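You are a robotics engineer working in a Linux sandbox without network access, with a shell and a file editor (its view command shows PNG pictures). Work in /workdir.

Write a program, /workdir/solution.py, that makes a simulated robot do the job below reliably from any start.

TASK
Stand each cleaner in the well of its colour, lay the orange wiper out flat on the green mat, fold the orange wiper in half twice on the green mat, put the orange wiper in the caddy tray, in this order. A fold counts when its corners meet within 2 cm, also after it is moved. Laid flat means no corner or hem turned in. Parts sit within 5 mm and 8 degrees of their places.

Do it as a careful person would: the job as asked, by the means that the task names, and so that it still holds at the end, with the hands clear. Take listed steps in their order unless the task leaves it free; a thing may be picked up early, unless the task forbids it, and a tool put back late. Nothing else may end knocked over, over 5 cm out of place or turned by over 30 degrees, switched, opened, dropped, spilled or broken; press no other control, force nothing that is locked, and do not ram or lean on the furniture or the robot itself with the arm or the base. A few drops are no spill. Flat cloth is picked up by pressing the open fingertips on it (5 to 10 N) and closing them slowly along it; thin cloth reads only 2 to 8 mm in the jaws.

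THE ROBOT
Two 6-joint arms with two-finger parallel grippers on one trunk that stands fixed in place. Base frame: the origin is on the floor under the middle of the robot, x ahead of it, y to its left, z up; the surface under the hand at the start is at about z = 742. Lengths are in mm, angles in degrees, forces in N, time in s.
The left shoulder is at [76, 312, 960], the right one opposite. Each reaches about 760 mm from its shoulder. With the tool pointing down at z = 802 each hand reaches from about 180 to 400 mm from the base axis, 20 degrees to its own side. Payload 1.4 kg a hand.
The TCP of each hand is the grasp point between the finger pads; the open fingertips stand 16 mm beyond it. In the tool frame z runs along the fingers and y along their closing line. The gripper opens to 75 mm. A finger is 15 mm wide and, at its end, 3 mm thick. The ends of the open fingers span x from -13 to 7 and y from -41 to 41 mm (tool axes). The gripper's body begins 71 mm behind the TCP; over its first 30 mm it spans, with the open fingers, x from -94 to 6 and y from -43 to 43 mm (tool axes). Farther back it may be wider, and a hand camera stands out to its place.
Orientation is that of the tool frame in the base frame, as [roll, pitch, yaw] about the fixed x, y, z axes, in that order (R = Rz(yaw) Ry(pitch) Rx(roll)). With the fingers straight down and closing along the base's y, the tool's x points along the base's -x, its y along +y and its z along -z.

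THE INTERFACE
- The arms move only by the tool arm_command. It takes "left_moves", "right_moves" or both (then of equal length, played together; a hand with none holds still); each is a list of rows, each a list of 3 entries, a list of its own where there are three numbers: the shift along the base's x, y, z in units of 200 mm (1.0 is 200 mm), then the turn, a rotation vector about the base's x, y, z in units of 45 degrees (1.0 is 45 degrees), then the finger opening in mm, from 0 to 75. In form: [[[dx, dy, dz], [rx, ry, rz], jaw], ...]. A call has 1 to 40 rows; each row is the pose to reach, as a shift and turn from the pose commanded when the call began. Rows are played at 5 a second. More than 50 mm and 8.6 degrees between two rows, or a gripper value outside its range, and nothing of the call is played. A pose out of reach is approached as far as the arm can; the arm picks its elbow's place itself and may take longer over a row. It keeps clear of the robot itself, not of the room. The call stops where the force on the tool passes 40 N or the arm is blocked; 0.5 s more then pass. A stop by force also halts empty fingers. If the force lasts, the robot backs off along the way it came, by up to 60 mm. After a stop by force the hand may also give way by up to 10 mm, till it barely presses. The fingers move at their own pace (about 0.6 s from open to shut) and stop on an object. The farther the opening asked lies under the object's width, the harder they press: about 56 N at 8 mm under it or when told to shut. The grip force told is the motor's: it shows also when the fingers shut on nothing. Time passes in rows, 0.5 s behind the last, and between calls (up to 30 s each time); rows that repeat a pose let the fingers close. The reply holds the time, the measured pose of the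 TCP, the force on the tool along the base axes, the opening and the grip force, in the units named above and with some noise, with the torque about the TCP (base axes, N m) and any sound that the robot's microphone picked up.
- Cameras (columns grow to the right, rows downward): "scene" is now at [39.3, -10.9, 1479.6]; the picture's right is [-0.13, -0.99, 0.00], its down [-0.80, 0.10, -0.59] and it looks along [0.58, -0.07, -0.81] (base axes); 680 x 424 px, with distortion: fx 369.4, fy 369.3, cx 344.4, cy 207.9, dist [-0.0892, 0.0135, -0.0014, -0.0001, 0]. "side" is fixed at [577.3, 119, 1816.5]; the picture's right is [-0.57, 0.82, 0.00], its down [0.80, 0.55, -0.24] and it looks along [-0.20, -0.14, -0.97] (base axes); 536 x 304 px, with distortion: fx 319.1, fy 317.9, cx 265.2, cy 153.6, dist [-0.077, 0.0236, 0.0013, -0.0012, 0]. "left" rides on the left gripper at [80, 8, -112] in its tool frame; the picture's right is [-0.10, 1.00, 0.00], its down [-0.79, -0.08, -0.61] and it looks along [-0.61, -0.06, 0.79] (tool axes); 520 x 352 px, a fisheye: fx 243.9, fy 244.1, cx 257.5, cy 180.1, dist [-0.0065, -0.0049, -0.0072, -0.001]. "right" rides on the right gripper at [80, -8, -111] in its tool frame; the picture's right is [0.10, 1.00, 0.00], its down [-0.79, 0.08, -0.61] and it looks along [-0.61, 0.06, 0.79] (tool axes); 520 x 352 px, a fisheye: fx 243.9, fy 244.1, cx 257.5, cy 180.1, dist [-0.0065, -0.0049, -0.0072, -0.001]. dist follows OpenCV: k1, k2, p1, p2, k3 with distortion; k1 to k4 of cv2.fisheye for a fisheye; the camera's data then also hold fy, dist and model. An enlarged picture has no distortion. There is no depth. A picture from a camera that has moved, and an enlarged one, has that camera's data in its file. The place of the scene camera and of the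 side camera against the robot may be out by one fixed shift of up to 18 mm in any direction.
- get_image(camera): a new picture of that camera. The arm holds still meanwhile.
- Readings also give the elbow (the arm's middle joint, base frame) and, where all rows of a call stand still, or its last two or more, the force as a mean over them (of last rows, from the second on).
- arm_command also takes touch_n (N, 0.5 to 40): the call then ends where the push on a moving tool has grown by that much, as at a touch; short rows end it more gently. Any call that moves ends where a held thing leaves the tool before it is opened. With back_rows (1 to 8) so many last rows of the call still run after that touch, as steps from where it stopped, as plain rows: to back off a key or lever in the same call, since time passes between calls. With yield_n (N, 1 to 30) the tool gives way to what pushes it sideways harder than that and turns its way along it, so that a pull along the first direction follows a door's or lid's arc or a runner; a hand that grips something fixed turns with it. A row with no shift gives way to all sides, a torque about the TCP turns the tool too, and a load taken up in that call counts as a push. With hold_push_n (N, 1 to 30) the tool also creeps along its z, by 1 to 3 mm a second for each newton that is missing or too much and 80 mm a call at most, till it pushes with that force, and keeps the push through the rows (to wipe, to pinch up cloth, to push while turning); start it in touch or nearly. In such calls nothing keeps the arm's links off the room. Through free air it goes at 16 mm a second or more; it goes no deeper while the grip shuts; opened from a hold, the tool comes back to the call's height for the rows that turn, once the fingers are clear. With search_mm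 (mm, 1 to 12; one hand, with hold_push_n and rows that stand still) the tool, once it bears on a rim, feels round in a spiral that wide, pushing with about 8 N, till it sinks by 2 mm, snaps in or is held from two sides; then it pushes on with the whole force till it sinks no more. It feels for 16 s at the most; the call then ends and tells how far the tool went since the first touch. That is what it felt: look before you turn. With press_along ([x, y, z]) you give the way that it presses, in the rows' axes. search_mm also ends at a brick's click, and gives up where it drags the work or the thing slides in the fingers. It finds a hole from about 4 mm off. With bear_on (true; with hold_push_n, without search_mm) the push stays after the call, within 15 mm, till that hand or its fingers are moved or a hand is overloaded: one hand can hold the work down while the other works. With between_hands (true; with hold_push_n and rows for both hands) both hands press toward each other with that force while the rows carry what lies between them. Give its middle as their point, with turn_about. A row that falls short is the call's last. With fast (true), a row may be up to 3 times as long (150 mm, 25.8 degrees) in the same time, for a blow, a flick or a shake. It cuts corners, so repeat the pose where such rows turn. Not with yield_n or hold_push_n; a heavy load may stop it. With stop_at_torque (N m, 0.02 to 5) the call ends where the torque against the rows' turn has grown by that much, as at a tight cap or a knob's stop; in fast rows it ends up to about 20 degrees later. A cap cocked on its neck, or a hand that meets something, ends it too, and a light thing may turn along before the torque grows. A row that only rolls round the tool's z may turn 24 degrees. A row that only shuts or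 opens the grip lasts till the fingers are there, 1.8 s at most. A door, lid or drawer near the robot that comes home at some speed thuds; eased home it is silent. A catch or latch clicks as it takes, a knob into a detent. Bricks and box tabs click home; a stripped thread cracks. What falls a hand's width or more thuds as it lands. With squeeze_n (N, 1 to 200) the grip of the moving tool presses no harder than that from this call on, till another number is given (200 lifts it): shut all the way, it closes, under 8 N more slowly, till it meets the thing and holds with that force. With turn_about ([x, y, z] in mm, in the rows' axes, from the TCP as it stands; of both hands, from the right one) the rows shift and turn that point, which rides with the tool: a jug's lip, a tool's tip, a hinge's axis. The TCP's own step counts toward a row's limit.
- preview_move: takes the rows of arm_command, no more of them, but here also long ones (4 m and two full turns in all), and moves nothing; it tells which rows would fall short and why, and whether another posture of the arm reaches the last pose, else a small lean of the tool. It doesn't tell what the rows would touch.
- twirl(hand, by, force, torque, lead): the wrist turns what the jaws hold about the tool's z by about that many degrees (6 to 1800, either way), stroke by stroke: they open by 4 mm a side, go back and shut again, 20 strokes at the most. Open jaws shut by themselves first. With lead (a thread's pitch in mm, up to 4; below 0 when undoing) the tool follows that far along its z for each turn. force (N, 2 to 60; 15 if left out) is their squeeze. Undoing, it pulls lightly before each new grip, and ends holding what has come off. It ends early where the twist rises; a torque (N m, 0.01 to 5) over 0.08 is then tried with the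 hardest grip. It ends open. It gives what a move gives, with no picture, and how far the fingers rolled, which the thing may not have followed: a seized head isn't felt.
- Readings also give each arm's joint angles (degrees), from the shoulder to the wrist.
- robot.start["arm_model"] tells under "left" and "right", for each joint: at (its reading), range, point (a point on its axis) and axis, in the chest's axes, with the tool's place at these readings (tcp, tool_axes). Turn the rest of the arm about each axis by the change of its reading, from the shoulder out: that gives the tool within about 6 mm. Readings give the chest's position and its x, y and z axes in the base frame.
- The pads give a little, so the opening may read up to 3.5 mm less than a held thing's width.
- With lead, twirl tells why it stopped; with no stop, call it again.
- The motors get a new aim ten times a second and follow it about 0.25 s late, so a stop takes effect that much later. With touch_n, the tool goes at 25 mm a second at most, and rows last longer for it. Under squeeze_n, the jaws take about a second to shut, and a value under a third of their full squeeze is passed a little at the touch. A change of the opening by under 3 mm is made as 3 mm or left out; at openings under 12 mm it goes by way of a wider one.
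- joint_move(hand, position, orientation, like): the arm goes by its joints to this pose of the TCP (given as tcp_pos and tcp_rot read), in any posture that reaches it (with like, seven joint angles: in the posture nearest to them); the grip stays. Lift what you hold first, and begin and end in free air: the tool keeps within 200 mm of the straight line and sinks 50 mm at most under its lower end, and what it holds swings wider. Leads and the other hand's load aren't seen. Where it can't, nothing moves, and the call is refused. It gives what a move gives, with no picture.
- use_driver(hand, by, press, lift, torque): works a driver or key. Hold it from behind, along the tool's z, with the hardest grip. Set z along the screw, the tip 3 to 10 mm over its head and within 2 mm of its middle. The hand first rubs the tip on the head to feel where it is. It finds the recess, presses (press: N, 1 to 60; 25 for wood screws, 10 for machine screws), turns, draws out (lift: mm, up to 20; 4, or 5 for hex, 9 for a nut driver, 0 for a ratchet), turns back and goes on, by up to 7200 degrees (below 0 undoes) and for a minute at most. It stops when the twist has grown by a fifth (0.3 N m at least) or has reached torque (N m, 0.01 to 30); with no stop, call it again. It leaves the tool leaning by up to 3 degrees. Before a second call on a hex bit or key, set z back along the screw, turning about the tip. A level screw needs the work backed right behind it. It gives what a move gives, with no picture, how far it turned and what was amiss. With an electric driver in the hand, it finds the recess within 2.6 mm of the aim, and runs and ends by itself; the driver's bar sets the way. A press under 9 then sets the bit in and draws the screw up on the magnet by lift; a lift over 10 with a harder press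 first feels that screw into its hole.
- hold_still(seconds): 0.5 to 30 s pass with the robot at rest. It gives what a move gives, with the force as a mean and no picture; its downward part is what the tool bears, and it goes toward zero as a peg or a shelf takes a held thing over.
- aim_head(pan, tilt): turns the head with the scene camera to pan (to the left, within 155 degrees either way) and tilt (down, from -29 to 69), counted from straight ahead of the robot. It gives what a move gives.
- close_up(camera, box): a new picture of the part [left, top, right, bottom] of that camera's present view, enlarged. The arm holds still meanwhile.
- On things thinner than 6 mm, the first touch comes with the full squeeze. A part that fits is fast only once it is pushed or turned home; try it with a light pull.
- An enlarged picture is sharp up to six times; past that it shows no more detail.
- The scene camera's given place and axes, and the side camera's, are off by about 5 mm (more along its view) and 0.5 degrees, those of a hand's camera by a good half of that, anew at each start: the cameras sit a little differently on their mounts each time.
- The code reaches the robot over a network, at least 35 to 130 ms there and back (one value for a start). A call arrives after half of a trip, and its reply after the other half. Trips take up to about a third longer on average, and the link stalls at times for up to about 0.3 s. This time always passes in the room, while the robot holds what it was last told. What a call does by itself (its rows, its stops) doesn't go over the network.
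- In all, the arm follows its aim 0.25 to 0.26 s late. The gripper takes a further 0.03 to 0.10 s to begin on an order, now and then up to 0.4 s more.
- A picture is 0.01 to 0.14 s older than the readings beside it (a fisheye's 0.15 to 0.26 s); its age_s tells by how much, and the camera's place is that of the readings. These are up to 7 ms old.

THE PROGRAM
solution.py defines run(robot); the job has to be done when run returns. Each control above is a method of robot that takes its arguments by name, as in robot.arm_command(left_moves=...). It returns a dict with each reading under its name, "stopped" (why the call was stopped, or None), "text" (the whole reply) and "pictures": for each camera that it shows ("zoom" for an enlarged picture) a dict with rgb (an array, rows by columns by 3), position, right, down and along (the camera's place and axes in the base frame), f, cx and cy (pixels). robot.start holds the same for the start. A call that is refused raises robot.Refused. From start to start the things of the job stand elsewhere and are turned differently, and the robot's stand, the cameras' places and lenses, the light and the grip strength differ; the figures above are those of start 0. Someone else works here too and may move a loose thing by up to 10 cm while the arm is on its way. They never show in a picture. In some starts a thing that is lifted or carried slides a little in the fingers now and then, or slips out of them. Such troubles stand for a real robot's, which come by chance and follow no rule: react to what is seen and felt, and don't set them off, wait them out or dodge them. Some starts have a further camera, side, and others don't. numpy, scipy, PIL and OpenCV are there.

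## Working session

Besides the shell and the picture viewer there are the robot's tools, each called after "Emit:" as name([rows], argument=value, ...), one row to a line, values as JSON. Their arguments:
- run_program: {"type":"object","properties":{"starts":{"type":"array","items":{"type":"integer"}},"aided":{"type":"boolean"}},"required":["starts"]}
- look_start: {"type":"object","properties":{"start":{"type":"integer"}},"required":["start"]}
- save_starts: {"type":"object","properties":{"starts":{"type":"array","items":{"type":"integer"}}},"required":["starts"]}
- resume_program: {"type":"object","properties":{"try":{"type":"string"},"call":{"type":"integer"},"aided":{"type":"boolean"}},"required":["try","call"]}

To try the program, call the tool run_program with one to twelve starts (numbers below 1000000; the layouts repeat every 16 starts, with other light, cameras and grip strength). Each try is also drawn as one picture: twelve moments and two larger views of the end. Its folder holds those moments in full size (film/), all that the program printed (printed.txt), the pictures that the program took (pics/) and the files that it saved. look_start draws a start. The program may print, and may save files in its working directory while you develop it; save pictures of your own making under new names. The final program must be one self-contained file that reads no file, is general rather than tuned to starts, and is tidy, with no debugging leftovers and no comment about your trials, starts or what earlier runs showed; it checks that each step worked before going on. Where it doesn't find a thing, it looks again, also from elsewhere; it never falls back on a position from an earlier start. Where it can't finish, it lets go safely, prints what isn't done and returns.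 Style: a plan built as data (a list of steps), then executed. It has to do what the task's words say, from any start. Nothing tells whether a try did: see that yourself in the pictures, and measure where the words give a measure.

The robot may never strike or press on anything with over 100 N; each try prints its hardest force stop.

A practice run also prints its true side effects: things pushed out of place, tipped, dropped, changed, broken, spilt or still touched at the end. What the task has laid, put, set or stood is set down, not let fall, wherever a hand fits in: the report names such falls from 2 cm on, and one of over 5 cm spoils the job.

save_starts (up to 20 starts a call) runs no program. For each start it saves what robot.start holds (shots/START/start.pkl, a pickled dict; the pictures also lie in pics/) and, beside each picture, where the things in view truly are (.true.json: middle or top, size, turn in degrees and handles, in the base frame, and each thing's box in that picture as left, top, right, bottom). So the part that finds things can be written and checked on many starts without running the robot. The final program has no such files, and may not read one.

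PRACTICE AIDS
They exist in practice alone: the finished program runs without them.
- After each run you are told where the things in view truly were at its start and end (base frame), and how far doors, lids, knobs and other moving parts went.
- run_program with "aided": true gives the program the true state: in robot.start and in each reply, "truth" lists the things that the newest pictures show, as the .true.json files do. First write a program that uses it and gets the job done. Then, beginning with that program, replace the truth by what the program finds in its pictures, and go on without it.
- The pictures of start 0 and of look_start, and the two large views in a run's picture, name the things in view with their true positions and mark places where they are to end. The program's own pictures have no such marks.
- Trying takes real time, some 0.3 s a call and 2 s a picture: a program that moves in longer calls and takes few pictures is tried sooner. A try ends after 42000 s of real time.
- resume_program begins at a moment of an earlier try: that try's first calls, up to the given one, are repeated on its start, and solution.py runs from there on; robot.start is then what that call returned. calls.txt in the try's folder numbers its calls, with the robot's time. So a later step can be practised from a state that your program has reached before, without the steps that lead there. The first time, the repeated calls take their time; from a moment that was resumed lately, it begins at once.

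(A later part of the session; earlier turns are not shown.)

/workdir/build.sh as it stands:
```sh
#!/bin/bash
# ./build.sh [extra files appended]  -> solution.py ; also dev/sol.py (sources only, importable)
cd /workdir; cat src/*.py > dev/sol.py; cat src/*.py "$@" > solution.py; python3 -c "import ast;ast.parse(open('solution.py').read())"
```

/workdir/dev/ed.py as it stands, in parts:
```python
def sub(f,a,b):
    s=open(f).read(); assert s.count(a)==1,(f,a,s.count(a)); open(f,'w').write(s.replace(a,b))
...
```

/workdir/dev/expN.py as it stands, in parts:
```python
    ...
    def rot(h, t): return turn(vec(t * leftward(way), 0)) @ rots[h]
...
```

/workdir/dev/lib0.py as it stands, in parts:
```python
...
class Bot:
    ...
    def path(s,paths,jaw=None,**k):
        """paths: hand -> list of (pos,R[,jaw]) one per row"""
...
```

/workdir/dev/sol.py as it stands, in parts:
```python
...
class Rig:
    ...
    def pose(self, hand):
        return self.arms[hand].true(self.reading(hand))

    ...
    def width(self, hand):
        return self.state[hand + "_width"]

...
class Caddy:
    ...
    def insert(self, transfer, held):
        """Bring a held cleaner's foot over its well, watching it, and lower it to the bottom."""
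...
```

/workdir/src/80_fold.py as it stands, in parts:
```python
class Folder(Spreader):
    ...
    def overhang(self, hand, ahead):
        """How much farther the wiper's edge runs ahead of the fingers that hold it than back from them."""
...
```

```bash
cd /workdir; cat src/60_cloth.py src/70_spread.py
```

```text
# ---------------------------------------------------------------- the wiper

# How to set the open fingertips down to either side of a spot. The hand's azimuth may be off by about play, or by a
# whole period. With sweep 0 the fingers meet at the spot; with 1 or -1 the one to the left or right stays where it
# is, and the other, lowered by a roll of the hand, comes to it.
Hold = namedtuple("Hold", "spot azimuth play opening sweep lean period roll", defaults=(56, 0, 0, 180, 0))
Stance = namedtuple("Stance", "pose opening shift")


class Outline:
    """The wiper's outline on the table, anticlockwise, a point every 2 mm."""

    def __init__(self, picture):
        cloth = largest(mask_of(picture, "orange"))
        points = picture.places(outline(cloth), MAT_Z + 3)
        if len(points) < 40:
            raise Trouble("the wiper is not to be seen")
        points = ndimage.gaussian_filter1d(points, 1.0, axis=0, mode="wrap")
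        if cv2.contourArea(np.float32(points), True) < 0:
            points = points[::-1]
        closed = np.vstack([points, points[:1]])
        walked = np.cumsum(vec(0, length(np.diff(closed, axis=0))))
        steps = np.arange(0, walked[-1], 2.0)
        self.points = np.stack([np.interp(steps, walked, closed[:, k]) for k in (0, 1)], axis=-1)
        self.share = cv2.contourArea(np.float32(self.points)) / WIPER_SIZE ** 2
        self.middle = self.points.mean(axis=0)
        self.bend = self.turning(15)
        self.plain = self.plainness(picture, ndimage.binary_erosion(cloth))

    def __getitem__(self, k):
        return self.points[k % len(self.points)]

    def turning(self, span):
        """By how many degrees the outline turns at each of its points."""
        k = np.arange(len(self.points))
        return wrap(heading(self[k + span] - self[k]) - heading(self[k] - self[k - span]))

    def plainness(self, picture, cloth):
        """From 0 to 1 for each point: a hem on the mat has the wiper's plain colour, a fold has lights and shades."""
        k = np.arange(len(self.points))
        band = self.points + np.multiply.outer(np.arange(2.5, 20, 1.5), leftward(unit(self[k + 3] - self[k - 3])))
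        plain = np.median(picture.rgb[cloth], axis=0)
        shade = length(cv2.GaussianBlur((picture.rgb - plain) * cloth[..., None], (0, 0), 1.2)) / length(plain)
        return np.interp(sample(shade, picture.pixels(at_height(band, MAT_Z + 3))).max(axis=0), (0.05, 0.13), (1, 0))

    def inward(self, k):
        return unit(leftward(unit(self[k + 18] - self[k]) - unit(self[k - 18] - self[k])))

    def corners(self):
        """The places where the outline comes to a point, each with how far it is from a clean right angle."""
        peaks = (self.bend == ndimage.maximum_filter1d(self.bend, 25, mode="wrap")) & (self.bend > 45)
        flaw = 0.6 * abs(self.bend - 90) + 0.7 * np.maximum(65 - self.turning(5), 0)
        return [(k, flaw[k]) for k in np.flatnonzero(peaks)]

    def straight_from(self, k, way):
        """The far end of the nearly straight stretch that runs from point k one way, and its worth."""
        best = (-np.inf, k)
        for count in range(40, 175):
            end = (k + way * count) % len(self.points)
            chord = self[end] - self[k]
            bulge = abs((self[k + way * np.arange(count)] - self[k]) @ leftward(unit(chord))).max()
            if length(chord) > WIPER_SIZE + 12 or bulge > 36:
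                break
            best = max(best, (length(chord) - 4 * bulge + 0.6 * min(self.bend[end], 90), end))
        return best[::-1]

    def quad(self, ahead):
        """Where the lines along its four sides meet, seen toward ahead: near right, far right, far left, near left."""
        yaw = ahead + wrap(cv2.minAreaRect(np.float32(self.points))[2] - ahead, 90)
        normals = toward(yaw + vec(180, 270, 0, 90))
        out = self.points @ normals.T
        nearest, lines = np.argmax(out - out.max(axis=0), axis=1), []
        for side, normal in enumerate(normals):
            points = self.points[nearest == side]
            along = points @ leftward(normal)
            points = points[abs(along - (along.max() + along.min()) / 2) < 0.42 * np.ptp(along) + 1]
            way, point = cv2.fitLine(np.float32(points), cv2.DIST_L1, 0, 0.01, 0.01).reshape(2, 2)
            normal = leftward(way) if abs(way @ normal) < 0.5 else normal
            lines.append(vec(normal, -normal @ point))
        meets = np.cross(lines, np.roll(lines, -1, axis=0))
        return meets[:, :2] / meets[:, 2:]

    def ends(self, ahead):
        """Its points that stand out farthest toward the corners of its quad."""
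        corners = self.quad(ahead)
        outward = unit(corners - np.roll(corners, 1, axis=0)) + unit(corners - np.roll(corners, -1, axis=0))
        return np.argmax(self.points @ outward.T, axis=0)

    def nearest(self, place):
        return self.points[np.argmin(length(self.points - place[..., None, :]), axis=-1)]


class Wiper:
    """Seeing, pinching and carrying the orange wiper."""

    def __init__(self, bench):
        self.bench, self.rig = bench, bench.rig

    def outline(self):
        area = at_height(self.bench.on_mat(vec(-215, -215, 260, 260), vec(-380, 260, -380, 260)), MAT_Z)
        picture = self.rig.look_at("scene", area)
        SEEN(self, picture, Outline(picture))  #dev
        return Outline(picture)

    def stance(self, hand, hold, walls=()):
        """The way, nearest to the one wished for, to set both fingertips on the table; or None."""
        turns, tips = (grid.ravel() for grid in np.meshgrid(np.arange(-180, 180, 5.0), np.arange(-35, 36, 5.0)))
        off = wrap(turns, hold.period)
        staying = hold.sweep * toward(hold.azimuth + off + 90)
        rots = turn(at_height(-hold.roll * leftward(staying), 0)) @ tool(hold.azimuth + turns, hold.lean + tips)
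        shifts = at_height(hold.opening / 2 * staying, 0)
        poses = tip_pose(at_height(hold.spot, MAT_Z + 2), rots)
        room = np.min([self.rig.arms[hand].room(shifted(poses, shift)) for shift in (0, shifts + 26 * UP, 26 * UP)], axis=0)
        cost = (abs(off) * 10 / hold.play + 1.5 * np.maximum(abs(off) - hold.play, 0) + (0.5 + hold.lean / 12) * abs(tips)
                + 0.1 * abs(wrap(hold.azimuth + turns) + 45 * SIDE[hand]) + 3 * np.maximum(min(14, 2 + hold.play) - room, 0))
        body = np.vstack([gripper_points(hold.opening) + [0, side * hold.opening / 4, 0] for side in {hold.sweep, -hold.sweep}])
        halfway = self.bench.cheapest(hand, shifted(poses, shifts / 2), np.where(room > 4, cost, np.inf), body, walls)
        if halfway is None:
            return None
        shift = at_height(tip_of(halfway)[:2] - hold.spot, 0)
        return Stance(shifted(halfway, -shift), hold.opening, 2 * shift)

    def stances(self, holds):
        walls, found, limbs = walls_between({hand: hold.spot for hand, hold in holds.items()}), {}, []
        for hand in sorted(holds, key=lambda hand: -holds[hand].spot[0]):
            found[hand] = self.stance(hand, holds[hand], walls[hand] + limbs)
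            if not found[hand]:
                raise Trouble("the wiper lies where the hands have no room")
            pose, _, shift = found[hand]
            limbs = [Link(start - lift, end - lift, radius) for lift in (0 * UP, shift + 30 * UP)
                     for start, end, radius in self.rig.arms[hand].limbs(shifted(pose, lift))]
        return found

    def hover(self, stances, height=13):
        """Bring the fingertips to rest just above their spots."""
        self.bench.travel({hand: shifted(stance.pose, (height + 13) * UP) for hand, stance in stances.items()},
                          {hand: stance.opening for hand, stance in stances.items()})
        self.rig.settle({hand: shifted(stance.pose, height * UP) for hand, stance in stances.items()})

    def bear(self, tracks, force, jaws=None):
        """Play rows while the hands press on the table; tell whether a fold that gave way ended them early."""
        stopped = self.rig.play(tracks, jaws, hold_push_n=force, press_along=[0, 0, -1])
        if stopped and "left the tool" not in stopped:
            raise Trouble(f"a hand has met something: {stopped}")
        return bool(stopped)

    def press(self, hands, force, rows=8):
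        for count in (rows, 3, 3, 3):
            self.bear({hand: [self.rig.reading(hand)] * count for hand in hands}, force)
            if all(self.rig.state[hand + "_ft_force"][2] > force / 2 for hand in hands):
                return

    def rub(self, shifts, force=2, opening=None):
        """Move the hands along the table while they press on it."""
        shares = np.linspace(0, 1, 3 + int(max(map(length, shifts.values())) / 7))[1:]
        self.bear({hand: [shifted(self.rig.reading(hand), vec(share * shift, 0)) for share in shares]
                   for hand, shift in shifts.items()}, force, opening and dict.fromkeys(shifts, shares * opening))

    def slide(self, goals, force=2):
        """Rub the fingertips to their goals; the soft arms stay behind at first."""
        for _ in range(3):
            misses = {hand: goal - self.rig.tip(hand)[:2] for hand, goal in goals.items()}
            if max(map(length, misses.values())) > 3:
                self.rub({hand: miss + 2 * unit(miss) for hand, miss in misses.items()}, force)

    def raise_hands(self, hands, height=30):
        self.rig.try_move({hand: shifted(self.rig.pose(hand), height * UP) for hand in hands}, step=15)

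    def pinch(self, stances, height=13):
        self.hover(stances, height)
        return self.nip(stances)

    def nip(self, stances):
        """Press the open fingertips on the cloth, shut them and lift a little; tell whether all have cloth."""
        rig = self.rig
        self.press(stances, 8, 7)
        for hand in stances: HAND(hand, f'down {tip_of(stances[hand].pose)}')  #dev
        for hand in stances:
            rig.arms[hand].lower(0.4 * np.clip(rig.tip(hand)[2] - MAT_Z - 3, -6, 6))
        for _ in range(4):
            jaws = {hand: vec(np.linspace(max(rig.width(hand), 7), 7, 7), 0, 0, 0) for hand in stances}
            tracks = {hand: [shifted(rig.reading(hand), stance.shift * (jaws[hand][0] - jaw) / stance.opening)
                             for jaw in jaws[hand]] for hand, stance in stances.items()}
            if not self.bear(tracks, 8, jaws):
                break
        for hand in stances: HAND(hand, 'shut')  #dev
        self.raise_hands(stances)
        LOG('NIP', [rig.width(hand) for hand in stances])  #dev
        return self.holds(stances)

    def holds(self, hands=HANDS):
        return all(self.rig.jaw[hand] == 0 and self.rig.width(hand) > 0.5 for hand in hands)

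    def lead(self, legs, step=30, stiffness=(0, 0, 0)):
        """Lead the hands along; each leg tells for each of them where its fingertips are to be and its wished turn."""
        rig = self.rig
        routes = {hand: [rig.pose(hand)] for hand in legs[0]}
        for start, end in zip([{hand: Pose(rig.tip(hand), rig.pose(hand).rot) for hand in routes}] + legs, legs):
            count = 1 + int(max(max(length(end[hand].pos - start[hand].pos) / 70,
                                    length(turn_between(start[hand].rot, end[hand].rot)) / 20) for hand in routes))
            for share in np.arange(1, count + 1) / count:
                wishes = {hand: between(start[hand], end[hand], share) for hand in routes}
                walls, limbs = walls_between({hand: wish.pos for hand, wish in wishes.items()}), []
                for hand in sorted(routes, key=lambda hand: -wishes[hand].pos[0]):
                    pose = self.bench.aloft(hand, *wishes[hand], walls=walls[hand] + limbs, opening=rig.jaw[hand] + 4,
                                            after=routes[hand][-1], stiffness=stiffness)
                    routes[hand].append(shifted(pose, rig.jaw[hand] / 2 * abs(pose.rot[2, 1]) * UP))
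                    limbs = rig.arms[hand].limbs(pose)
        rig.move({hand: route[1:] for hand, route in routes.items()}, step)

    def let_go(self, hands=HANDS):
        """Bring what the hands hold down to the mat, open them and draw them aside."""
        rig, bench = self.rig, self.bench
        laden = [hand for hand in hands if self.holds([hand])]
        if laden:
            middle = np.mean([rig.tip(hand) for hand in laden], axis=0)
            shift = (np.clip(middle[:2], bench.mat - 70, bench.mat + 70) - middle[:2]) * (middle[2] > MAT_Z + 60)
            with contextlib.suppress(Trouble):
                self.lead([{hand: Pose(at_height(rig.tip(hand)[:2] + shift, z), rig.pose(hand).rot) for hand in laden}
                           for z in (middle[2], MAT_Z + 20)])
        rig.stand({hand: [max(rig.jaw[hand], opening) for opening in (20, 40)] for hand in hands})
        bench.park(*sorted(hands, key=lambda hand: rig.tip(hand)[0]))


class Spreader(Wiper):
    """Opening the crumpled wiper and laying it out flat."""

    HEM = (0, 2.5, 1.5)  # a held hem bends over the fingertips, but buckles if the hand leans or swivels

    def __init__(self, bench):
        super().__init__(bench)
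        self.last_held, self.shares, self.mishaps, self.top_only, self.stroked = [], [0.0], 0, False, 2

    def target(self):
        """The place on the mat for the flat wiper, where both hands can work on it."""
        y = self.bench.mat[1]
        return vec(np.interp(y, (-245, -150), (384, 392)), np.clip(-110, y - 25, y + 33))

    def drag(self, shape):
        """Lift the wiper by one end and draw it across the mat, so that a corner trails behind."""
        rig, (_, y) = self.rig, self.bench.mat
        free = (np.min([length(shape.points - place) for place in self.last_held], axis=0) if self.last_held
                else length(shape.points - shape.middle) - 0.5 * np.maximum(shape.points[:, 0] - shape.middle[0], 0))
        k = np.argmax(free + 0.3 * np.clip(shape.bend, 0, 90) - 2 * np.maximum(215 - shape.points[:, 0], 0)
                      - 2 * np.maximum(shape.points[:, 1] - y - 170, 0))
        hold = Hold(shape[k] + (45 if shape.turning(5)[k] > 50 else 22) * shape.inward(k), heading(shape.inward(k)) - 90, 60)
        if not self.pinch(self.stances({"right": hold})):
            self.last_held = [hold.spot]
            raise Trouble("the fingers have missed the wiper")
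        way = 1 if len(self.last_held) == 1 and self.last_held[0][1] < y - 200 else -1
        lane = y - 75 + (np.clip(-130 - y, 0, 80) if way < 0 else 0)
        path = [at_height(rig.tip("right"), 950)] + [vec(345, lane + way * along, MAT_Z + height) for along, height in
                                                     ((-245, 420), (-135, 365), (232, 40), (245, 18))]
        legs = [{"right": Pose(tip, tool(azimuth_of(rig.pose("right")), 0))} for tip in path]
        self.lead(legs[:2], 36)
        self.lead(legs[2:], 36)
        self.last_held = [rig.tip("right")[:2]]
        self.let_go(["right"])

    def hold_at(self, shape, k, end, way):
        """How to take, at point k, the stretch of the outline that runs from there one way to another point."""
        square, play, bend = heading(shape[end] - shape[k]) + 90 * way, 10 if shape.share > 0.62 else 25, shape.bend[k]
        along = min(CFG['along'], max(32, length(shape[end] - shape[k]) / 2 - 65))
        k += way * (int(along / 2) if bend > 40 else 12 if bend < -10 else 0)
        inward = square + np.clip(wrap(heading(shape[k + 16 * way] - shape[k]) + 90 * way - square), -play, play)
        if self.top_only and bend < 115:
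            return Hold(shape[k] + 34 * toward(inward), inward - 90, 25, 52, sweep=1)
        spot = shape[k] + 14 * toward(inward)
        return Hold(spot + [np.clip(240 - spot[0], 0, 16), 0], inward - 90, play, 52, sweep=1, roll=3)

    def hems(self, shape):
        """Stretches of the outline that may be one hem, as worth, first point, last point and way; the best first."""
        def freedom(k):
            return min([240] + [length(shape[k] - place) for place in self.last_held])

        def plain(k, end, way):
            return np.take(shape.plain, k + way * np.arange(way * (end - k) % len(shape.plain) + 1), mode="wrap").mean()

        found = []
        for (k, flaw), way in itertools.product(shape.corners(), (1, -1)):
            end, worth = shape.straight_from(k, way)
            skew = abs(wrap(heading(shape[end] - shape[k]) - 90, 180))
            found.append((0.25 * worth + 0.12 * freedom(k) + 0.08 * freedom(end) + 0.25 * min(freedom(k) + freedom(end) - 200, 0)
                          + 70 * plain(k, end, way) + 20 * plain(k - 20, k + 20, 1) - flaw - 0.15 * skew, k, end, way))
        if shape.share > 0.62:
            ends = shape.ends(0)
            sides = shape[np.roll(ends, -1)] - shape[ends]
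            for k, end, side, opposite in zip(ends, np.roll(ends, -1), sides, np.roll(sides, 2, axis=0)):
                found.append((length(side - opposite) / 2 - 0.2 * abs(wrap(heading(side) + 90))
                              + 0.5 * min(max(freedom(k), freedom(end)), 180), k, end, 1))
        return sorted(found, reverse=True)

    def pair(self, shape):
        """Stances at both ends of a hem that the hands can get at squarely, or None."""
        best = 45, None
        for worth, k, end, way in self.hems(shape):
            holds = dict(zip(HANDS, sorted([self.hold_at(shape, k, end, way), self.hold_at(shape, end, k, -way)],
                                           key=lambda hold: -hold.spot @ toward(115))))
            left, span = holds["left"], holds["right"].spot - holds["left"].spot
            way = 1 if toward(left.azimuth) @ span > 0 else -1
            holds["left"] = left._replace(azimuth=left.azimuth + 90 - 90 * way, sweep=way, period=360)
            if worth > best[0] and length(span) > 95:
                with contextlib.suppress(Trouble):
                    stances = self.stances(holds)
                    worth -= sum(0.6 * max(abs(wrap(azimuth_of(stances[hand].pose) - hold.azimuth, hold.period)) - hold.play, 0)
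                                 for hand, hold in holds.items())
                    if worth > best[0]:
                        best = worth, stances
        if best[1]: LOG('PAIR', best[0]); MARK([tip_of(s.pose)[:2] for s in best[1].values()])  #dev
        return best[1]

    def stretch(self):
        """Draw the hands apart till the cloth between them is taut; tell how far apart they are then."""
        rig = self.rig
        for rows in (8, 20, 20):
            before = rig.tip("right")
            rig.stand({"right": [0] * rows}, hold_push_n=3, press_along=unit(at_height(before - rig.tip("left"), 0)).tolist())
            gap = length(rig.tip("right") - rig.tip("left"))
            LOG('stretch', length(rig.tip("right") - before), 'gap', gap)  #dev
            if not self.holds():
                raise Trouble("the wiper has slipped out of the fingers")
            if length(rig.tip("right") - before) < 2.2 * rows or gap > 380:
                break
        return gap

    def lay(self, stances):
        """Take the wiper up with both hands, let it hang open and draw it onto the mat, away from the robot."""
        rig, target = self.rig, self.target()
        if not self.pinch(stances):
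            raise Trouble("the fingers have missed the wiper")
        span = rig.tip("left") - rig.tip("right")
        azimuths = {hand: azimuth_of(rig.pose(hand)) + wrap(90 - heading(span)) for hand in HANDS}
        leans = {hand: lean_of(rig.pose(hand)) for hand in HANDS}
        square = {"left": -88, "right": 88 if azimuths["right"] > -10 else -88}

        def leg(x, height, tilt=0, over=0.7):
            """A hand that gripped askew has to be askew the other way when the wiper has turned over."""
            y = target[1] + max(132 - CFG['along'] - gap / 2, 0)
            skews = {hand: over * np.clip(wrap(azimuths[hand] - 90, 180), -30, 30) for hand in HANDS}
            return {hand: Pose(vec(x, y + SIDE[hand] * gap / 2, MAT_Z + height),
                               turn([0, tilt, 0]) @ tool(square[hand] - skews[hand], leans[hand]))
                    for hand in HANDS}

        def drop():
            return np.hypot(258, max(304 - 2 * CFG['along'] - gap, 0))

        gap = length(span) - 3
        self.lead([{hand: Pose(at_height(rig.tip(hand), MAT_Z + 120), rig.pose(hand).rot) for hand in HANDS},
                   leg(330, drop() + 40, over=0)], 36, self.HEM)
        if gap < WIPER_SIZE - 16 - 2 * CFG['along']:
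            gap = self.stretch() - 5
        JAWS(self, 'hang')  #dev
        end = target[0] + (108 if gap < 280 else 60)
        self.lead([leg(205, drop() + 15, over=0)], 25, self.HEM)
        rig.wait(0.8)
        CURTAIN(self, 'near')  #dev
        self.lead([leg(250, drop() - 15, over=0), leg(end - 14, 45, 10), leg(end, 14, 5)], 26, self.HEM)
        CURTAIN(self, 'low')  #dev
        self.last_held = [rig.tip(hand)[:2] for hand in HANDS]
        rig.stand(dict.fromkeys(HANDS, [12, 24]))
        self.lead([leg(end + CFG['ahead'], CFG['low'])], 10)
        SIDEON(self, 'pushed')  #dev
        rig.stand({"right": [16, 8, 0, 0]})
        self.lead([{"left": leg(end + 46, height, -8)["left"]} for height in (6, 50)], 10)
        self.stroked = 0
        self.uncurl()
        self.bench.park(*HANDS)

    def uncurl(self):
        """The pinch has creased the hem, so that it would curl up. Bend it the other way, and smooth it outward."""
        rig = self.rig
        spot, rot = rig.tip("right")[:2], rig.pose("right").rot

        def leg(back, height, tilt=0):
            slant = CFG['slant'] * (back > 0)
            return {"right": Pose(at_height(spot - back * toward(-slant), MAT_Z + height),
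                                  turn(-slant * back / 50 * UP) @ turn([0, tilt, 0]) @ rot)}

        SIDEON(self, 'shut'); LOG('REGRIP', rig.width('right'))  #dev
        if self.holds(["right"]):
            self.lead([leg(*part) for part in CFG['back']], 20, self.HEM)
            SIDEON(self, 'back')  #dev
            self.lead([leg(*part) for part in CFG['forth']], 20, self.HEM)
            SIDEON(self, 'forth')  #dev
        rig.stand({"right": [12, 24]})
        self.lead([leg(-28, 8, -8), leg(-28, 50, -8)], 10)
        SIDEON(self, 'gone')  #dev

    def strokes(self, shape):
        """A hand, its stance and its run-up for each blunt corner of a nearly flat wiper.

        A corner that is turned in lies on top at the far hem, where it can be stroked open, but below at the near one."""
        corners, found = shape.quad(0), []
        near, far = (((11, 18), (5, 60)), ((0, 0), (11, 60)), ((0, 0), (0, 0)))[min(self.stroked, 2)]
        for corner, (least, most), hands in zip(corners, (near, far, far, near), (HANDS[::-1], HANDS[::-1], HANDS, HANDS)):
            gaps, diagonal = length(shape.points - corner), unit(corners.mean(axis=0) - corner)
            inward = unit(shape.points[gaps < gaps.min() + 2].mean(axis=0) - corner + max(25 - gaps.min(), 0) * diagonal)
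            hold = Hold(corner + 31 * inward, heading(inward) - 90, 12, 74, sweep=1, roll=-1.5)
            if least < gaps.min() < most and shape.share > 0.86:
                found += [(hand, stance, vec(max(2 * gaps.min() - 40, 0) * inward, 0))
                          for hand in hands if (stance := self.stance(hand, hold))][:1]
        return found

    def stroke(self, hand, stance, run_up):
        """Hold the wiper down with one finger, and smooth a corner outward with the other."""
        rig = self.rig
        self.hover({hand: Stance(shifted(stance.pose, 0.86 * stance.shift + run_up), 10, 0)}, 16)
        self.press([hand], 5)
        HAND(hand, f'stroke {tip_of(stance.pose) + .86 * stance.shift}')  #dev
        shares = np.minimum(np.arange(1, 11) / 8, 1)
        self.bear({hand: [shifted(rig.reading(hand), -0.86 * share * stance.shift) for share in shares]}, 5,
                  {hand: 10 + shares * (stance.opening - 10)})
        rig.try_move({hand: [shifted(rig.pose(hand), shift) for shift in (6 * UP, 6 * UP - run_up, 45 * UP - run_up)]}, 10)
        PEEK(self, 'stroked', hand)  #dev
        self.bench.park(hand)

    def is_flat(self, shape=None):
        """Each pinch leaves a crease, so the corners may be a little blunter after each try at a nearly flat wiper."""
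        shape = shape or self.outline()
        corners = shape.quad(0)
        hems = np.roll(corners, -1, axis=0) - corners
        flaw = max(300 * (0.99 - shape.share), *length(shape.nearest(corners) - corners) + [0, 2, 2, 0])
        LOG('sides', length(hems), 'cuts', length(shape.nearest(corners) - corners), 'flaw', flaw)  #dev
        return (flaw < min(9.5 + sum(share > 0.9 for share in self.shares), 24) and abs(heading(hems[0] - hems[2])) < 15
                and abs(shape.points - self.bench.mat).max() < MAT_SIZE / 2 + 25 and not self.strokes(shape))

    def open_up(self, shape):
        """Make one move that brings the wiper nearer to lying flat."""
        LIMIT(self)  #dev
        strokes = self.strokes(shape)
        self.stroked += 1
        if strokes:
            TAG('stroke')  #dev
            for stroke in strokes:
                self.stroke(*stroke)
            return
        # A finger that comes from outside takes all layers. Where the wiper lies double, or where that got no
        # farther, both fingers come down on the top layer.
        stuck = not self.top_only and shape.share < min(self.shares[-1] + 0.05, 0.82)
        self.top_only = len(self.last_held) == 2 and (stuck or 0.42 < shape.share < 0.56)
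        LOG('top only', self.top_only)  #dev
        stances = self.last_held and self.mishaps < (5 if shape.share > 0.7 else 2) and self.pair(shape)
        TAG('lay' if stances else 'drag')  #dev
        self.mishaps += 1
        if stances:
            self.lay(stances)
        else:
            self.drag(shape)
        self.shares.append(shape.share)
        self.mishaps = 0

    def spread(self):
        for _ in range(12):
            shape = self.outline()
            if self.is_flat(shape):
                return
            self.open_up(shape)
```

```bash
cd /workdir; cat src/80_fold.py src/90_plan.py
```

```text
class Folder(Spreader):
    """Folding the flat wiper and putting it in the tray."""

    def overhang(self, hand, ahead):
        """How much farther the wiper's edge runs ahead of the fingers that hold it than back from them."""
        picture = self.rig.look(hand)
        cloth = ndimage.binary_opening(mask_of(picture, "orange"), iterations=3)
        points = picture.places(np.argwhere(cloth)[:, ::-1], MAT_Z + 3) - self.rig.tip(hand)[:2]
        spans = np.sort(points[(abs(points @ leftward(ahead)) < 45) & (length(points) < 172)] @ ahead)
        if len(spans) < 200:
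            raise Trouble(f"the {hand} hand's camera does not show the wiper")
        LOG('overhang', hand, spans[[4, -5]], spans[[4, -5]].sum()); SHOT(picture, 'over', extra=dict(place=self.rig.tip(hand), inward=-SIDE[hand] * leftward(ahead)))  #dev
        return spans[4] + spans[-5] - 5  # the far hem is curled up, and so looks farther

    def take_middles(self, edges):
        """Pinch the side edges in their middles; a pinch that proves lopsided is smoothed out and made again."""
        ahead = leftward(unit(edges["right"] - edges["left"]))
        holds = {hand: Hold(edge - 9 * SIDE[hand] * leftward(ahead), heading(ahead) - 90 * SIDE[hand], 3, CFG['wide'], period=360)
                 for hand, edge in edges.items()}
        for tolerance in (10, 10, 12, 14):
            stances = self.stances(holds)
            self.pinch(stances)
            for hand, hold in list(holds.items()):
                if not self.holds([hand]):
                    holds[hand] = hold._replace(spot=hold.spot + 4 * toward(hold.azimuth))
                elif abs(miss := self.overhang(hand, ahead)) > tolerance:
                    self.rig.move({hand: shifted(stances[hand].pose, 8 * UP)}, 12)
                    self.press([hand], 4, 4)
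                    self.bear({hand: [self.rig.reading(hand)] * 7}, 4, {hand: np.linspace(8, 66, 7)})
                    self.raise_hands([hand])
                    holds[hand] = hold._replace(spot=hold.spot + 9 * np.sign(miss) * ahead)
                else:
                    del holds[hand]
            if not holds:
                return
        raise Trouble("the fingers have missed the middle of the wiper")

    def fold_once(self):
        """Lift the wiper along its middle, so that its halves hang side by side, and draw it down onto the mat.

        The right hand keeps its end of the crease for the next fold."""
        rig, corners, y = self.rig, self.outline().quad(0), self.bench.mat[1]
        # It is mostly the far hem that is curled and so looks short.
        self.take_middles({hand: near + (0.15 * length(far - near) + 0.35 * WIPER_SIZE) * unit(far - near)
                           for hand, (near, far) in (("left", corners[:1:-1]), ("right", corners[:2]))})
        gap, run = length(rig.tip("left") - rig.tip("right")), np.clip(self.bench.tray[0][0] - 245, 52, 70)
        leans = {hand: lean_of(rig.pose(hand)) for hand in HANDS}

        def leg(ahead, height, tilt=0):
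            return {hand: Pose(vec(333 + ahead, np.clip(-200, y - 25, y + 12) + SIDE[hand] * gap / 2, MAT_Z + height),
                               turn([0, tilt, 0]) @ tool(-90 * SIDE[hand], leans[hand])) for hand in HANDS}

        self.lead([{hand: Pose(at_height(rig.tip(hand), MAT_Z + 160), rig.pose(hand).rot) for hand in HANDS},
                   leg(-125, 160), leg(-125, 138)], 22, self.HEM)
        rig.wait(0.6)
        JAWS(self, 'hang')  #dev
        if not self.holds():
            raise Trouble("the wiper has slipped out of the fingers")
        self.lead([leg(-92, 115), leg(-43, 79, 8), leg(21, 27, 25), leg(run, 17, 25)], 22, self.HEM)
        JAWS(self, 'laid')  #dev
        self.last_held, self.lean = [rig.tip(hand)[:2] for hand in HANDS], leans["right"]
        self.leave_crease("left")

    def leave_crease(self, hand):
        tip, rot = self.rig.tip(hand), self.rig.pose(hand).rot
        self.rig.stand({hand: [15, 30]})
        self.lead([{hand: Pose(tip + shift, rot)} for shift in ([22, 0, 9], [30, 0, 53])], 20)
        self.bench.park(hand)

    def fold_again(self):
        """Lead the right end of the crease, low and on a half circle, to its left end: the fold rolls along behind it."""
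        rig, shape, (goal, start) = self.rig, self.outline(), self.last_held
        corner, centre, radius, left = shape.quad(0)[3], (goal + start) / 2, length(goal - start) / 2, unit(goal - start)

        def leg(swing, reach, height, tilt=-25):
            azimuth = heading(left) - swing
            return {"right": Pose(at_height(centre - reach * radius * toward(azimuth), MAT_Z + height),
                                  turn(vec(tilt * toward(azimuth), 0)) @ tool(azimuth, self.lean))}

        self.lead([leg(4, 1, 40, 5), leg(15, 0.97, 48, -15)] + [leg(swing, 0.95, 40) for swing in range(30, 151, 15)]
                  + [leg(160, 0.98, 32), leg(169, 1, 22)], 16, (0, 1, 0))
        if not self.holds(["right"]):
            raise Trouble("the wiper has slipped out of the fingers")
        TAG('swung')  #dev
        # The upper corners still stand out over the hem. They move to the left as much as the crease moves ahead.
        offsets = (self.outline().points - corner) @ np.array([leftward(left), left]).T
        offsets = offsets[offsets[:, 0] > offsets[:, 0].max() - 12]
        short, long = np.clip(offsets[np.argmax(offsets.sum(axis=1))], (0, -65), (55, -5))
        LOG('short', short, 'long', long); HAND('right')  #dev
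        end = shifted(rig.pose("right"), vec((CFG['long'] - long - 1.06 * short) * left - short * leftward(left), 0))
        rig.settle({"right": self.bench.aloft("right", tip_of(end), end.rot)})
        VIEW(self, 'laid'); HAND('right')  #dev
        self.leave_crease("right")

    def lip(self, hand):
        """The end of the hand's lower finger."""
        pose = self.rig.pose(hand)
        return pose.pos + pose.rot @ vec(0, SIDE[hand] * self.rig.width(hand) / 2, 16)

    @staticmethod
    def scoop(hand, place, height, way, roll=55, opening=30):
        """The pose that puts the lip over a place, with the hand rolled so that its fingers point one way."""
        rot = turn(vec(-roll * leftward(way), 0)) @ tool(heading(way) + 90 * SIDE[hand], 0)
        return Pose(at_height(place, MAT_Z + height) - rot @ vec(0, SIDE[hand] * opening / 2, 16), rot)

    def is_half(self):
        shape = self.outline()
        corners = shape.quad(0)
        sides, cuts = length(np.roll(corners, -1, axis=0) - corners), length(shape.nearest(corners) - corners)
        LOG('half?', sides, cuts)  #dev
        return (self.holds(["right"]) and 0.45 < shape.share < 0.53
                and all(abs(sides - [145, 294, 146, 298]) < [25, 25, 12, 11]) and cuts[[0, 3]].max() < 18)

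    def is_quarter(self):
        shape = self.outline()
        corners = shape.quad(0)
        sides, cuts = length(np.roll(corners, -1, axis=0) - corners), length(shape.nearest(corners) - corners)
        LOG('quarter?', sides, cuts)  #dev
        return 0.22 < shape.share < 0.27 and abs(sides - 149).max() < 10 and cuts[3] < 11

    def is_stowed(self):
        (tray, yaw), rig = self.bench.tray, self.rig
        picture = rig.look_at("scene", at_height(tray + 190 * toward(yaw + vec(45, 135, 225, 315)), FLOOR_Z))
        points = picture.places(outline(largest(mask_of(picture, "orange"))), FLOOR_Z + 6)
        SHOT(picture, 'tray', extra=dict(mat=self.bench.mat, border=points, tray=self.bench.tray)); DIST('== tray 0.0', self.bench)  #dev
        return len(points) > 40 and abs((points - tray) @ toward(yaw + vec(0, 90)).T).max() < 106

    def gather(self, edge, inward):
        """Slip the right hand's lip under the round crease, and shut the fingers on it."""
        rig, hand = self.rig, "right"
        self.bench.travel({hand: self.scoop(hand, edge - 16 * inward, 28, inward)}, {hand: 36})
        rig.settle({hand: self.scoop(hand, edge - 10 * inward, 12, inward, opening=36)})
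        self.press([hand], 3)
        floor = self.lip(hand)[2] - 2.4
        self.slide({hand: edge + CFG['under'] * inward + (rig.tip(hand) - self.lip(hand))[:2]}, 3)
        ZOOM(self, 'crease', hand, edge); LOG('lip', self.lip(hand) - at_height(edge, floor))  #dev
        for rows in CFG['crows']:
            track = [self.scoop(hand, edge + depth * inward, floor - MAT_Z + height, inward, opening=jaw) for depth, height, jaw in rows]
            rig.play({hand: list(map(rig.arms[hand].told, track))}, {hand: [jaw for _, _, jaw in rows]})
            ZOOM(self, 'crease', hand, edge); LOG('lip', self.lip(hand) - at_height(edge, floor))  #dev
        rig.move({hand: self.scoop(hand, edge + 8 * inward, 14, inward, CFG['troll'], 0)}, 10)

    def stow(self):
        """Take the folded wiper by its last crease, swing it round and draw it over the rim into the tray."""
        rig, shape = self.rig, self.outline()
        corners = shape.quad(0)
        way = leftward(unit(corners[0] - corners[1]))
        self.gather(shape.nearest(corners[:2].mean(axis=0)), -way)
        PEEK(self, 'taken', 'right')  #dev
        if not self.holds(["right"]):
            raise Trouble("the fingers have missed the crease")
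        (tray, yaw), rot = self.bench.tray, rig.pose("right").rot
        across, grip = toward(yaw + 90), rig.tip("right")[:2]
        pivot = grip + max(grip[1] - self.bench.mat[1] - 58, -100) * way + 12 * leftward(way)
        legs = [(pivot + 113 * toward(heading(way) + swivel - 6), 16, min(swivel, 165)) for swivel in range(0, 193, 24)]
        legs += [(tray + left * across + near * leftward(across), height, 165)
                 for left, near, height in ((-135, 14, 40), (-35, 18, 48), (30, 13, 28), (66, 10, 14))]
        for place, height, swivel in legs:
            self.lead([{"right": Pose(at_height(place, MAT_Z + height), turn(swivel * UP) @ rot)}], 16)
            if height == 48: VIEW(self, 'tow', pivot + [0, 70 + 3 * height]); JAWS(self, 'tow'); HAND('right')  #dev
        rig.stand({"right": [14, 26]})
        self.raise_hands(["right"], 50)
        self.bench.park("right")


# ----------------------------------------------------------------- the plan

# A step is done when its check holds. Its action is tried so many times at most, and recover follows any trouble.
Step = namedtuple("Step", "name action check tries recover")


def plan(rig):
    bench = Bench(rig)
    caddy, wiper = Caddy(bench), Folder(bench)
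    return [
        Step("find the green mat", bench.find_mat, lambda: bench.mat is not None, 3, bench.stand_back),
        Step("find the caddy", caddy.survey, lambda: caddy.row is not None, 3, bench.stand_back),
        Step("true up the arms", bench.true_arms, lambda: not bench.untrue, 4, bench.stand_back),
        Step("stand each cleaner in the well of its colour", caddy.fill, caddy.is_full, 12, bench.stand_back),
        Step("lay the wiper out flat on the mat", wiper.spread, wiper.is_flat, 24, wiper.let_go),
        Step("fold the wiper in half", wiper.fold_once, wiper.is_half, 16, wiper.let_go),
        Step("fold the wiper in half again", wiper.fold_again, wiper.is_quarter, 12, wiper.let_go),
        Step("put the wiper in the tray", wiper.stow, wiper.is_stowed, 8, wiper.let_go),
    ]


def attempt(action):
    """Run an action; tell whether it went without trouble and did not answer no."""
    try:
        return action() in (None, True)
    except Trouble as trouble:
        print(f"Trouble: {trouble}.")
        LOG('TROUBLE', trouble); [HAND(h, 'trouble') for h in HANDS]; SHOT(_DEV['rig'].look('scene'), 'trouble'); TAG('trouble')  #dev
        return False


def execute(steps):
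    """Work through the steps, always going on behind the last one whose check holds; tell which are left undone."""
    tries, now = [0] * len(steps), 0
    while now < len(steps) and tries[now] < steps[now].tries:
        tries[now] += 1
        BEGIN(steps[now])  #dev
        if attempt(steps[now].action) and attempt(steps[now].check):
            now += 1
        else:
            attempt(steps[now].recover)
            now = next((k + 1 for k in range(now, -1, -1) if attempt(steps[k].check)), 0)
    return steps[now:]


def run(robot):
    for step in execute(plan(Rig(robot))):
        print(f"Not done: {step.name}.")
```

```bash
cd /workdir; cat dev/devtools.py | head -80 | cut -c1-260; cat dev/setup.py dev/expU.py dev/expF.py dev/expW.py; cat dev/seq.py
```

```text
# ================================================================ DEV ONLY
import pickle as _pickle, time as _time, os as _os
from PIL import Image as _Image
np.set_printoptions(precision=1, suppress=True, linewidth=200)
_DEV = dict(n=0, rig=None, t0=_time.time(), pics=0)
def LOG(*a):
    rig = _DEV['rig']
    with open('dev.log', 'a') as f:
        print(f"[{_DEV['n']} t{rig.state['t']:.0f}]" if rig else '', *[round(float(x), 1) if isinstance(x, (float, np.floating)) else x for x in a], file=f)
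def TRUTH(name):
    return _DEV.setdefault('truth', {}).get(name)
def CLOTH(tag=''):
    t = TRUTH('orange wiper')
    if t: LOG(tag, 'CLOTH', np.array(t['own_corners']).astype(int).tolist(), 'top', t['top_z'], 'open', str(t['lies_open']))
    return t
def HAND(h, tag=''):
    rig = _DEV['rig']; s = rig.state
    LOG(tag, h, 'tip', rig.tip(h), 'az', heading(-leftward(rig.pose(h).rot[:2, 1])), 'lean', np.degrees(np.arcsin(-rig.pose(h).rot[2, 0])), 'F', s[h + '_ft_force'], 'w', s[h + '_width'], s[h + '_gripper_force'])
def SHOT(pic, tag, marks=(), lines=(), extra=None):
    _os.makedirs('my', exist_ok=True); _DEV['pics'] += 1
    name = f"my/{_DEV['pics']:03d}_{tag}"
    im = np.ascontiguousarray(pic.rgb.copy())
    for l in lines:
        cv2.polylines(im, [np.int32(pic.pixels(l).round())], False, (0, 255, 255), 1)
    for m in marks:
        cv2.drawMarker(im, tuple(int(v) for v in pic.pixels(np.asarray(m, float)).round()), (0, 0, 255), cv2.MARKER_CROSS, 9, 1)
    _Image.fromarray(im).save(name + '.jpg', quality=88)
    rig = _DEV['rig']
    _pickle.dump(dict(pic={k: v for k, v in pic.__dict__.items() if k != 'rgb'}, png=cv2.imencode('.png', pic.rgb)[1], truth=dict(_DEV.get('truth', {})), n=_DEV['n'],
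                      poses={h: tuple(rig.pose(h)) for h in HANDS}, widths={h: rig.width(h) for h in HANDS}, extra=_plain(extra)), open(name + '.pkl', 'wb'))
def TAG(t): _DEV['tag'] = t
def TC(bench): return np.array(TRUTH('orange wiper')['own_corners']) + vec(bench.mat - TRUTH('green mat')['top'][:2], 0)
def DIST(tag, bench):
    t = TRUTH('orange wiper')
    if not t: return
    c = TC(bench); LOG(tag, 'C', c.round().astype(int).tolist(), 'd', [int(length(c[i] - c[j])) for i, j in ((0, 1), (1, 2), (2, 3), (3, 0), (0, 2), (1, 3))], 'top', t['top_z'], 'open', str(t['lies_open']))
def SEEN(w, picture, shape):
    tag = _DEV.pop('tag', 'look')
    SHOT(picture, tag, marks=TC(w.bench) if TRUTH('orange wiper') else [], extra=dict(border=shape.points, mat=w.bench.mat, yaw=w.bench.mat_yaw))
    DIST(f'== {tag} {shape.share:.3f}', w.bench)
def PEEK(w, tag, hand): SHOT(w.rig.look(hand), tag); DIST(tag, w.bench); HAND(hand)
def ARCH(w, tag, a, u):
    SHOT(w.rig.look('right'), tag, extra=dict(a=a, u=u)); HAND('right', tag)
    if TRUTH('orange wiper'): LOG('   rel', ((TC(w.bench) - w.rig.tip('right')) @ np.array([vec(u, 0), vec(leftward(u), 0), UP]).T).round().astype(int).tolist(), 'top', _DEV['top'])
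def FLAPS(w, a, u):
    if TRUTH('orange wiper'): _DEV['top'] = (TC(w.bench)[:, :2] - a) @ leftward(u) > 0; LOG('flaps', (TC(w.bench)[:, :2] - a) @ leftward(u))
def EDGE(): return 3 + 3 * (START % 2)
def LIMIT(w):
    if w.rig.state['t'] > _DEV.get('limit', 1e9): raise RuntimeError('time limit')
def _plain(x):
    if isinstance(x, dict): return {k: _plain(v) for k, v in x.items()}
    if isinstance(x, (list, tuple)): return [_plain(v) for v in x]
    if isinstance(x, Picture): return _plain(x.__dict__)
    return x
def KEEP(name, data): _pickle.dump(_plain(data), open(name + '.pkl', 'wb'))
START = int(_os.getcwd().split('start')[-1].split('_')[0]) if 'start' in _os.getcwd() else 0
_call = Rig.call
def _devcall(self, control, **k):
    _DEV['rig'] = self
    for t in self.state.get('truth', []): _DEV.setdefault('truth', {})[t['name']] = t
    r = _call(self, control, **k); _DEV['n'] += 1
    for t in r.get('truth', []): _DEV.setdefault('truth', {})[t['name']] = t
    if r.get('stopped'): LOG('  stop:', r['stopped'][:150])
    known = ('t:', 'left_', 'right_', 'left joints allow', 'right joints allow', 'chest', 'head pan', 'taken', 'stopped', 'stops so far')
    odd = [l for l in r['text'].split('\n') if l and not l.startswith(known) and 'it has an f' not in l]
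    if odd: LOG('  text:', ' | '.join(odd)[:300])
    return r
Rig.call = _devcall
def MARK(spots):
    import glob
    f = sorted(glob.glob('my/*.pkl'))[-1]; d = _pickle.load(open(f, 'rb')); d['extra']['spots'] = [np.array(s) for s in spots]; _pickle.dump(d, open(f, 'wb'))
def ERR(bench, cleaner, rod):
    t = TRUTH(cleaner.name); m = TRUTH('green mat')
    if not (t and m and rod): return ''
    return f"err {rod.top + rod.axis * cleaner.height / 2 - t['centre'] - vec(bench.mat - m['top'][:2], 0)} tilt {t['tilt']}"
def DEPTH(): return 44
def JAWS(w, tag):
    DIST(tag, w.bench); LOG('   tips', [w.rig.tip(h) for h in HANDS], [w.rig.width(h) for h in HANDS])

def furnish(bench):
    for name, (ahead, left, half, top) in bench.NEIGHBOURS.items(): bench.things[name] = Block(bench.on_mat(ahead, left), 0, half, TABLE_Z, top)
    for c in CLEANERS: bench.things['seat ' + c.name] = Post(bench.on_mat(64, 327 + c.seat), c.radius, 744 + c.height)
    bench.things.pop('caddy', None); bench.tray = bench.on_mat(-66, 325), 0
    for name, (ahead, left, half, top) in Caddy.PARTS.items(): bench.things[name] = Block(bench.on_mat(64 + ahead, 327 + left), 0, half, TABLE_Z, top)

def setup(robot):
    rig = Rig(robot); bench = Bench(rig); w = Wiper(bench)
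    if 'green mat' not in _DEV.get('truth', {}):
        for t in robot.start.get('truth', []): _DEV.setdefault('truth', {})[t['name']] = t
    bench.park(*HANDS); bench.find_mat(); LOG('mat', bench.mat, bench.mat_yaw, rig.scene_error.pos, TRUTH('green mat')['top'])
    d = bench.mat - TRUTH('green mat')['top'][:2]
    furnish(bench)
    for n in ('contact cleaner can', 'alcohol bottle', 'swab tube', 'grease pen'):
        t = TRUTH(n)
        if t: bench.things[n] = Post(vec(t['centre'][:2]) + d, t['size'][0] / 2, t['foot_top_z'][1])
    for h in HANDS: bench.true_arm(h)
    save(rig, bench)
    return rig, bench, w

def save(rig, bench):
    _pickle.dump(dict(errors={h: rig.arms[h].errors for h in HANDS}, scene=tuple(rig.scene_error), mat=bench.mat, yaw=bench.mat_yaw, things={k: (type(v).__name__, tuple(v)) for k, v in bench.things.items()}, truth=_DEV['truth']), open('state.pkl', 'wb'))

def restore(robot, folder):
    for cam in ('scene', 'left', 'right'):
        r = robot.get_image(camera=cam); robot.start.setdefault('pictures', {})[cam] = r['pictures'][cam]
        robot.start.update({k: v for k, v in r.items() if k != 'pictures'})
    rig = Rig(robot); bench = Bench(rig); w = Wiper(bench); s = _pickle.load(open(folder + '/state.pkl', 'rb'))
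    for h in HANDS: rig.arms[h].errors = s['errors'][h]
    rig.scene_error = Pose(*s['scene']); bench.mat, bench.mat_yaw = s['mat'], s['yaw']; _DEV['truth'] = s['truth']; _DEV['rig'] = rig
    bench.things = {k: globals()[n](*v) for k, (n, v) in s['things'].items()}; furnish(bench)
    return rig, bench, w

def run(robot):
    try: run2(robot)
    except Trouble as e:
        LOG('TROUBLE', e)
        for h in HANDS: HAND(h, 'end')
    except Exception:
        import traceback; LOG('CRASH', traceback.format_exc()); print('CRASH')

def run2(robot):
    rig, bench, _ = setup(robot); _DEV['limit'] = rig.state['t'] + 520
    steps = plan(rig)[4:]; steps[0].action.__self__.bench = bench
    LOG('LEFT', [s.name for s in execute(steps)])

_BEGIN = BEGIN
def BEGIN(step):
    n = step.action.__name__
    if n == 'spread' and 'limit' not in _DEV:
        bench = step.action.__self__.bench; _DEV['limit'] = bench.rig.state['t'] + CFG['limit']; _DEV['bench'] = bench; save(bench.rig, bench); LOG('SEATED')
    _BEGIN(step)

def run2(robot):
    for t in robot.start.get('truth', []): _DEV.setdefault('truth', {})[t['name']] = t
    _DEV.setdefault('truth', {})
    LOG('LEFT', [s.name for s in execute(plan(Rig(robot)))])

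def run2(robot):
    rig, bench, _ = restore(robot, f'/workdir/runs/081_start{START}'); w = Folder(bench)
    w.fold_once(); TAG('half'); w.is_half()
    w.fold_again(); TAG('quarter'); w.is_quarter()
    w.stow(); w.is_stowed()
import sys,glob,re
for f in sorted(glob.glob(f'/workdir/runs/{sys.argv[1]}_*/dev.log'),key=lambda f:int(f.split('start')[1].split('/')[0])):
    out=[]
    for l in open(f):
        m=re.search(r'== (\w+) ([\d.]+) C .* d (\[.*\]) top .* open ([\d.]+)',l)
        if m and m[1] in('half','quarter','tray'): d=eval(m[3]); out.append(f"{m[1][0].upper()}{sorted(d)[:2] if m[1]=='half' else max(d)}".replace(' ',''))
        elif m and m[1] not in('look','trouble'): out.append(f"{m[1][0]}{round(100*float(m[4]))}")
        elif 'TROUBLE' in l: out.append('!'+('miss' if 'missed' in l else 'slip' if 'left the tool' in l or 'slipped' in l else l.split('TROUBLE')[1].strip()[:34].replace(' ','_')))
        elif 'FLAT' in l: out.append('~F' if 'NEARLY' in l else 'F')
        elif 'SEATED' in l: out.append('|')
        elif 'CRASH' in l: out.append('CRASH')
    print(f.split('start')[1].split('/')[0],*out)
```

```bash
cd /workdir; cat dev/ed.py; python3 - <<'E'
import sys; sys.path.insert(0,'dev')
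from ed import *
sub('src/80_fold.py','for tolerance in (10, 10, 12, 14):','for tolerance in (26, 26, 30, 40):')
sub('src/80_fold.py','elif abs(miss := self.overhang(hand, ahead)) > tolerance:','elif abs(miss := self.overhang(hand, ahead)) > tolerance or self.rig.width(hand) > 4.5:')
sub('src/80_fold.py',"hold.spot + 9 * np.sign(miss) * ahead","hold.spot + np.clip(miss / 3, -10, 10) * ahead")
sub('src/80_fold.py',"short, long = np.clip(offsets[np.argmax(offsets.sum(axis=1))], (0, -65), (55, -5))","short, long = np.clip(offsets[np.argmax(offsets.sum(axis=1))], (0, -65), (55, -5)) * (1.15, 1)")
sub('dev/expU.py','520',"CFG['limit']")
sub('dev/devtools.py',"'F', s[h + '_ft_force']","'roll', np.degrees(np.arcsin(rig.pose(h).rot[2, 1])), 'F', s[h + '_ft_force']")
open('dev/devtools.py','a').write("\nCFG.update(low=11, forth=[(84, 32, 20), (60, 44, 10), (30, 38, 8), (-4, 16, 8)], wide=49, limit=700)\n")
E
./build.sh dev/devtools.py dev/setup.py dev/expU.py; cat dev/fold1.py dev/mid.py | cut -c1-220
```

```text
def sub(f,a,b):
    s=open(f).read(); assert s.count(a)==1,(f,a,s.count(a)); open(f,'w').write(s.replace(a,b))
def cut(f,start,end,new):
    s=open(f).read(); i=s.index(start); j=s.index(end,i) if end else len(s); open(f,'w').write(s[:i]+new+s[j:])
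import sys,glob,re
for run in sys.argv[1:]:
  for f in sorted(glob.glob(f'/workdir/runs/{run}_*/dev.log')):
    on=False
    for l in open(f):
        if 'FLAT' in l: on=True; out=[f.split('/')[-2][:3]+'/'+f.split('start')[1].split('/')[0]]; T={}; top=None
        if on and top is None and '== ' in l: c=eval(re.search(r' C (.*) d ',l)[1]); top=[q[0]>400 for q in c]
        if not on: continue
        m=re.search(r'(down|shut) (?:\[(.*?)\] )?(left|right) tip \[(.*?)\]',l)
        if m:
            x=float(m[4].split()[0])
            if m[1]=='down': T[m[3]]=float(m[2].split()[0])
            else: out.append(f"{m[3][0]}dx{x-T[m[3]]:+.0f}")
        m=re.search(r'overhang (left|right) \[(.*?)\] (\S+)',l)
        if m: out.append(f"{m[1][0]}{[round(float(x)) for x in m[2].split()]}")
        if 'TROUBLE' in l: print(*out,'TROUBLE'); on=False
        m=re.search(r'== half (\S+) C (.*) d ',l)
        if m:
            c=sorted(eval(m[2]),key=lambda q:-q[1]); o=eval(m[2])
            for pair in (c[:2],c[2:]):
                pair.sort(key=lambda q:top[o.index(q)]); out.append(tuple(a-b for a,b in zip(*pair)))
            out.append(m[1])
        if 'half?' in l: print(*out,l.split('half?')[1].strip()); on=False
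import sys,glob,re,numpy as np
for run in sys.argv[1:]:
  for f in sorted(glob.glob(f'/workdir/runs/{run}_*/dev.log')):
    on=False
    for l in open(f):
        if 'FLAT' in l: on=True; c=None; T={}; out=[f.split('start')[1].split('/')[0]]; seen=set()
        if not on: continue
        if c is None and '== ' in l: c=np.array(eval(re.search(r' C (.*) d ',l)[1]))
        m=re.search(r'down (?:\[(.*?)\] )?(left|right) tip \[(.*?)\] az (\S+) lean (\S+)',l)
        if m and m[2] not in T: T[m[2]]=(np.array(m[1].split(),float),np.array(m[3].split(),float),float(m[4]),float(m[5]))
        m=re.search(r'overhang (left|right) \[(.*?)\] (\S+)',l)
        if m and m[1] not in seen:
            seen.add(m[1]); cmd,tip,az,lean=T[m[1]]; p=c[np.argsort(np.linalg.norm(c-cmd,axis=1))[:2]]; n,fa=p[np.argsort(p[:,0])]; u=(fa-n)[:2]/np.linalg.norm((fa-n)[:2])
            out.append(f"{m[1][0]}: cmd {(cmd-n)[:2]@u:.0f}/{(fa-cmd)[:2]@u:.0f} tip {(tip-n)[:2]@u:.0f}/{(fa-tip)[:2]@u:.0f} in{abs(np.cross([*u,0],tip-n)[2]):3.0f} h{n[2]-743},{fa[2]-743} daz{(az-np.degrees(np.arctan2(
            if len(seen)==2: print(*out); on=False
```

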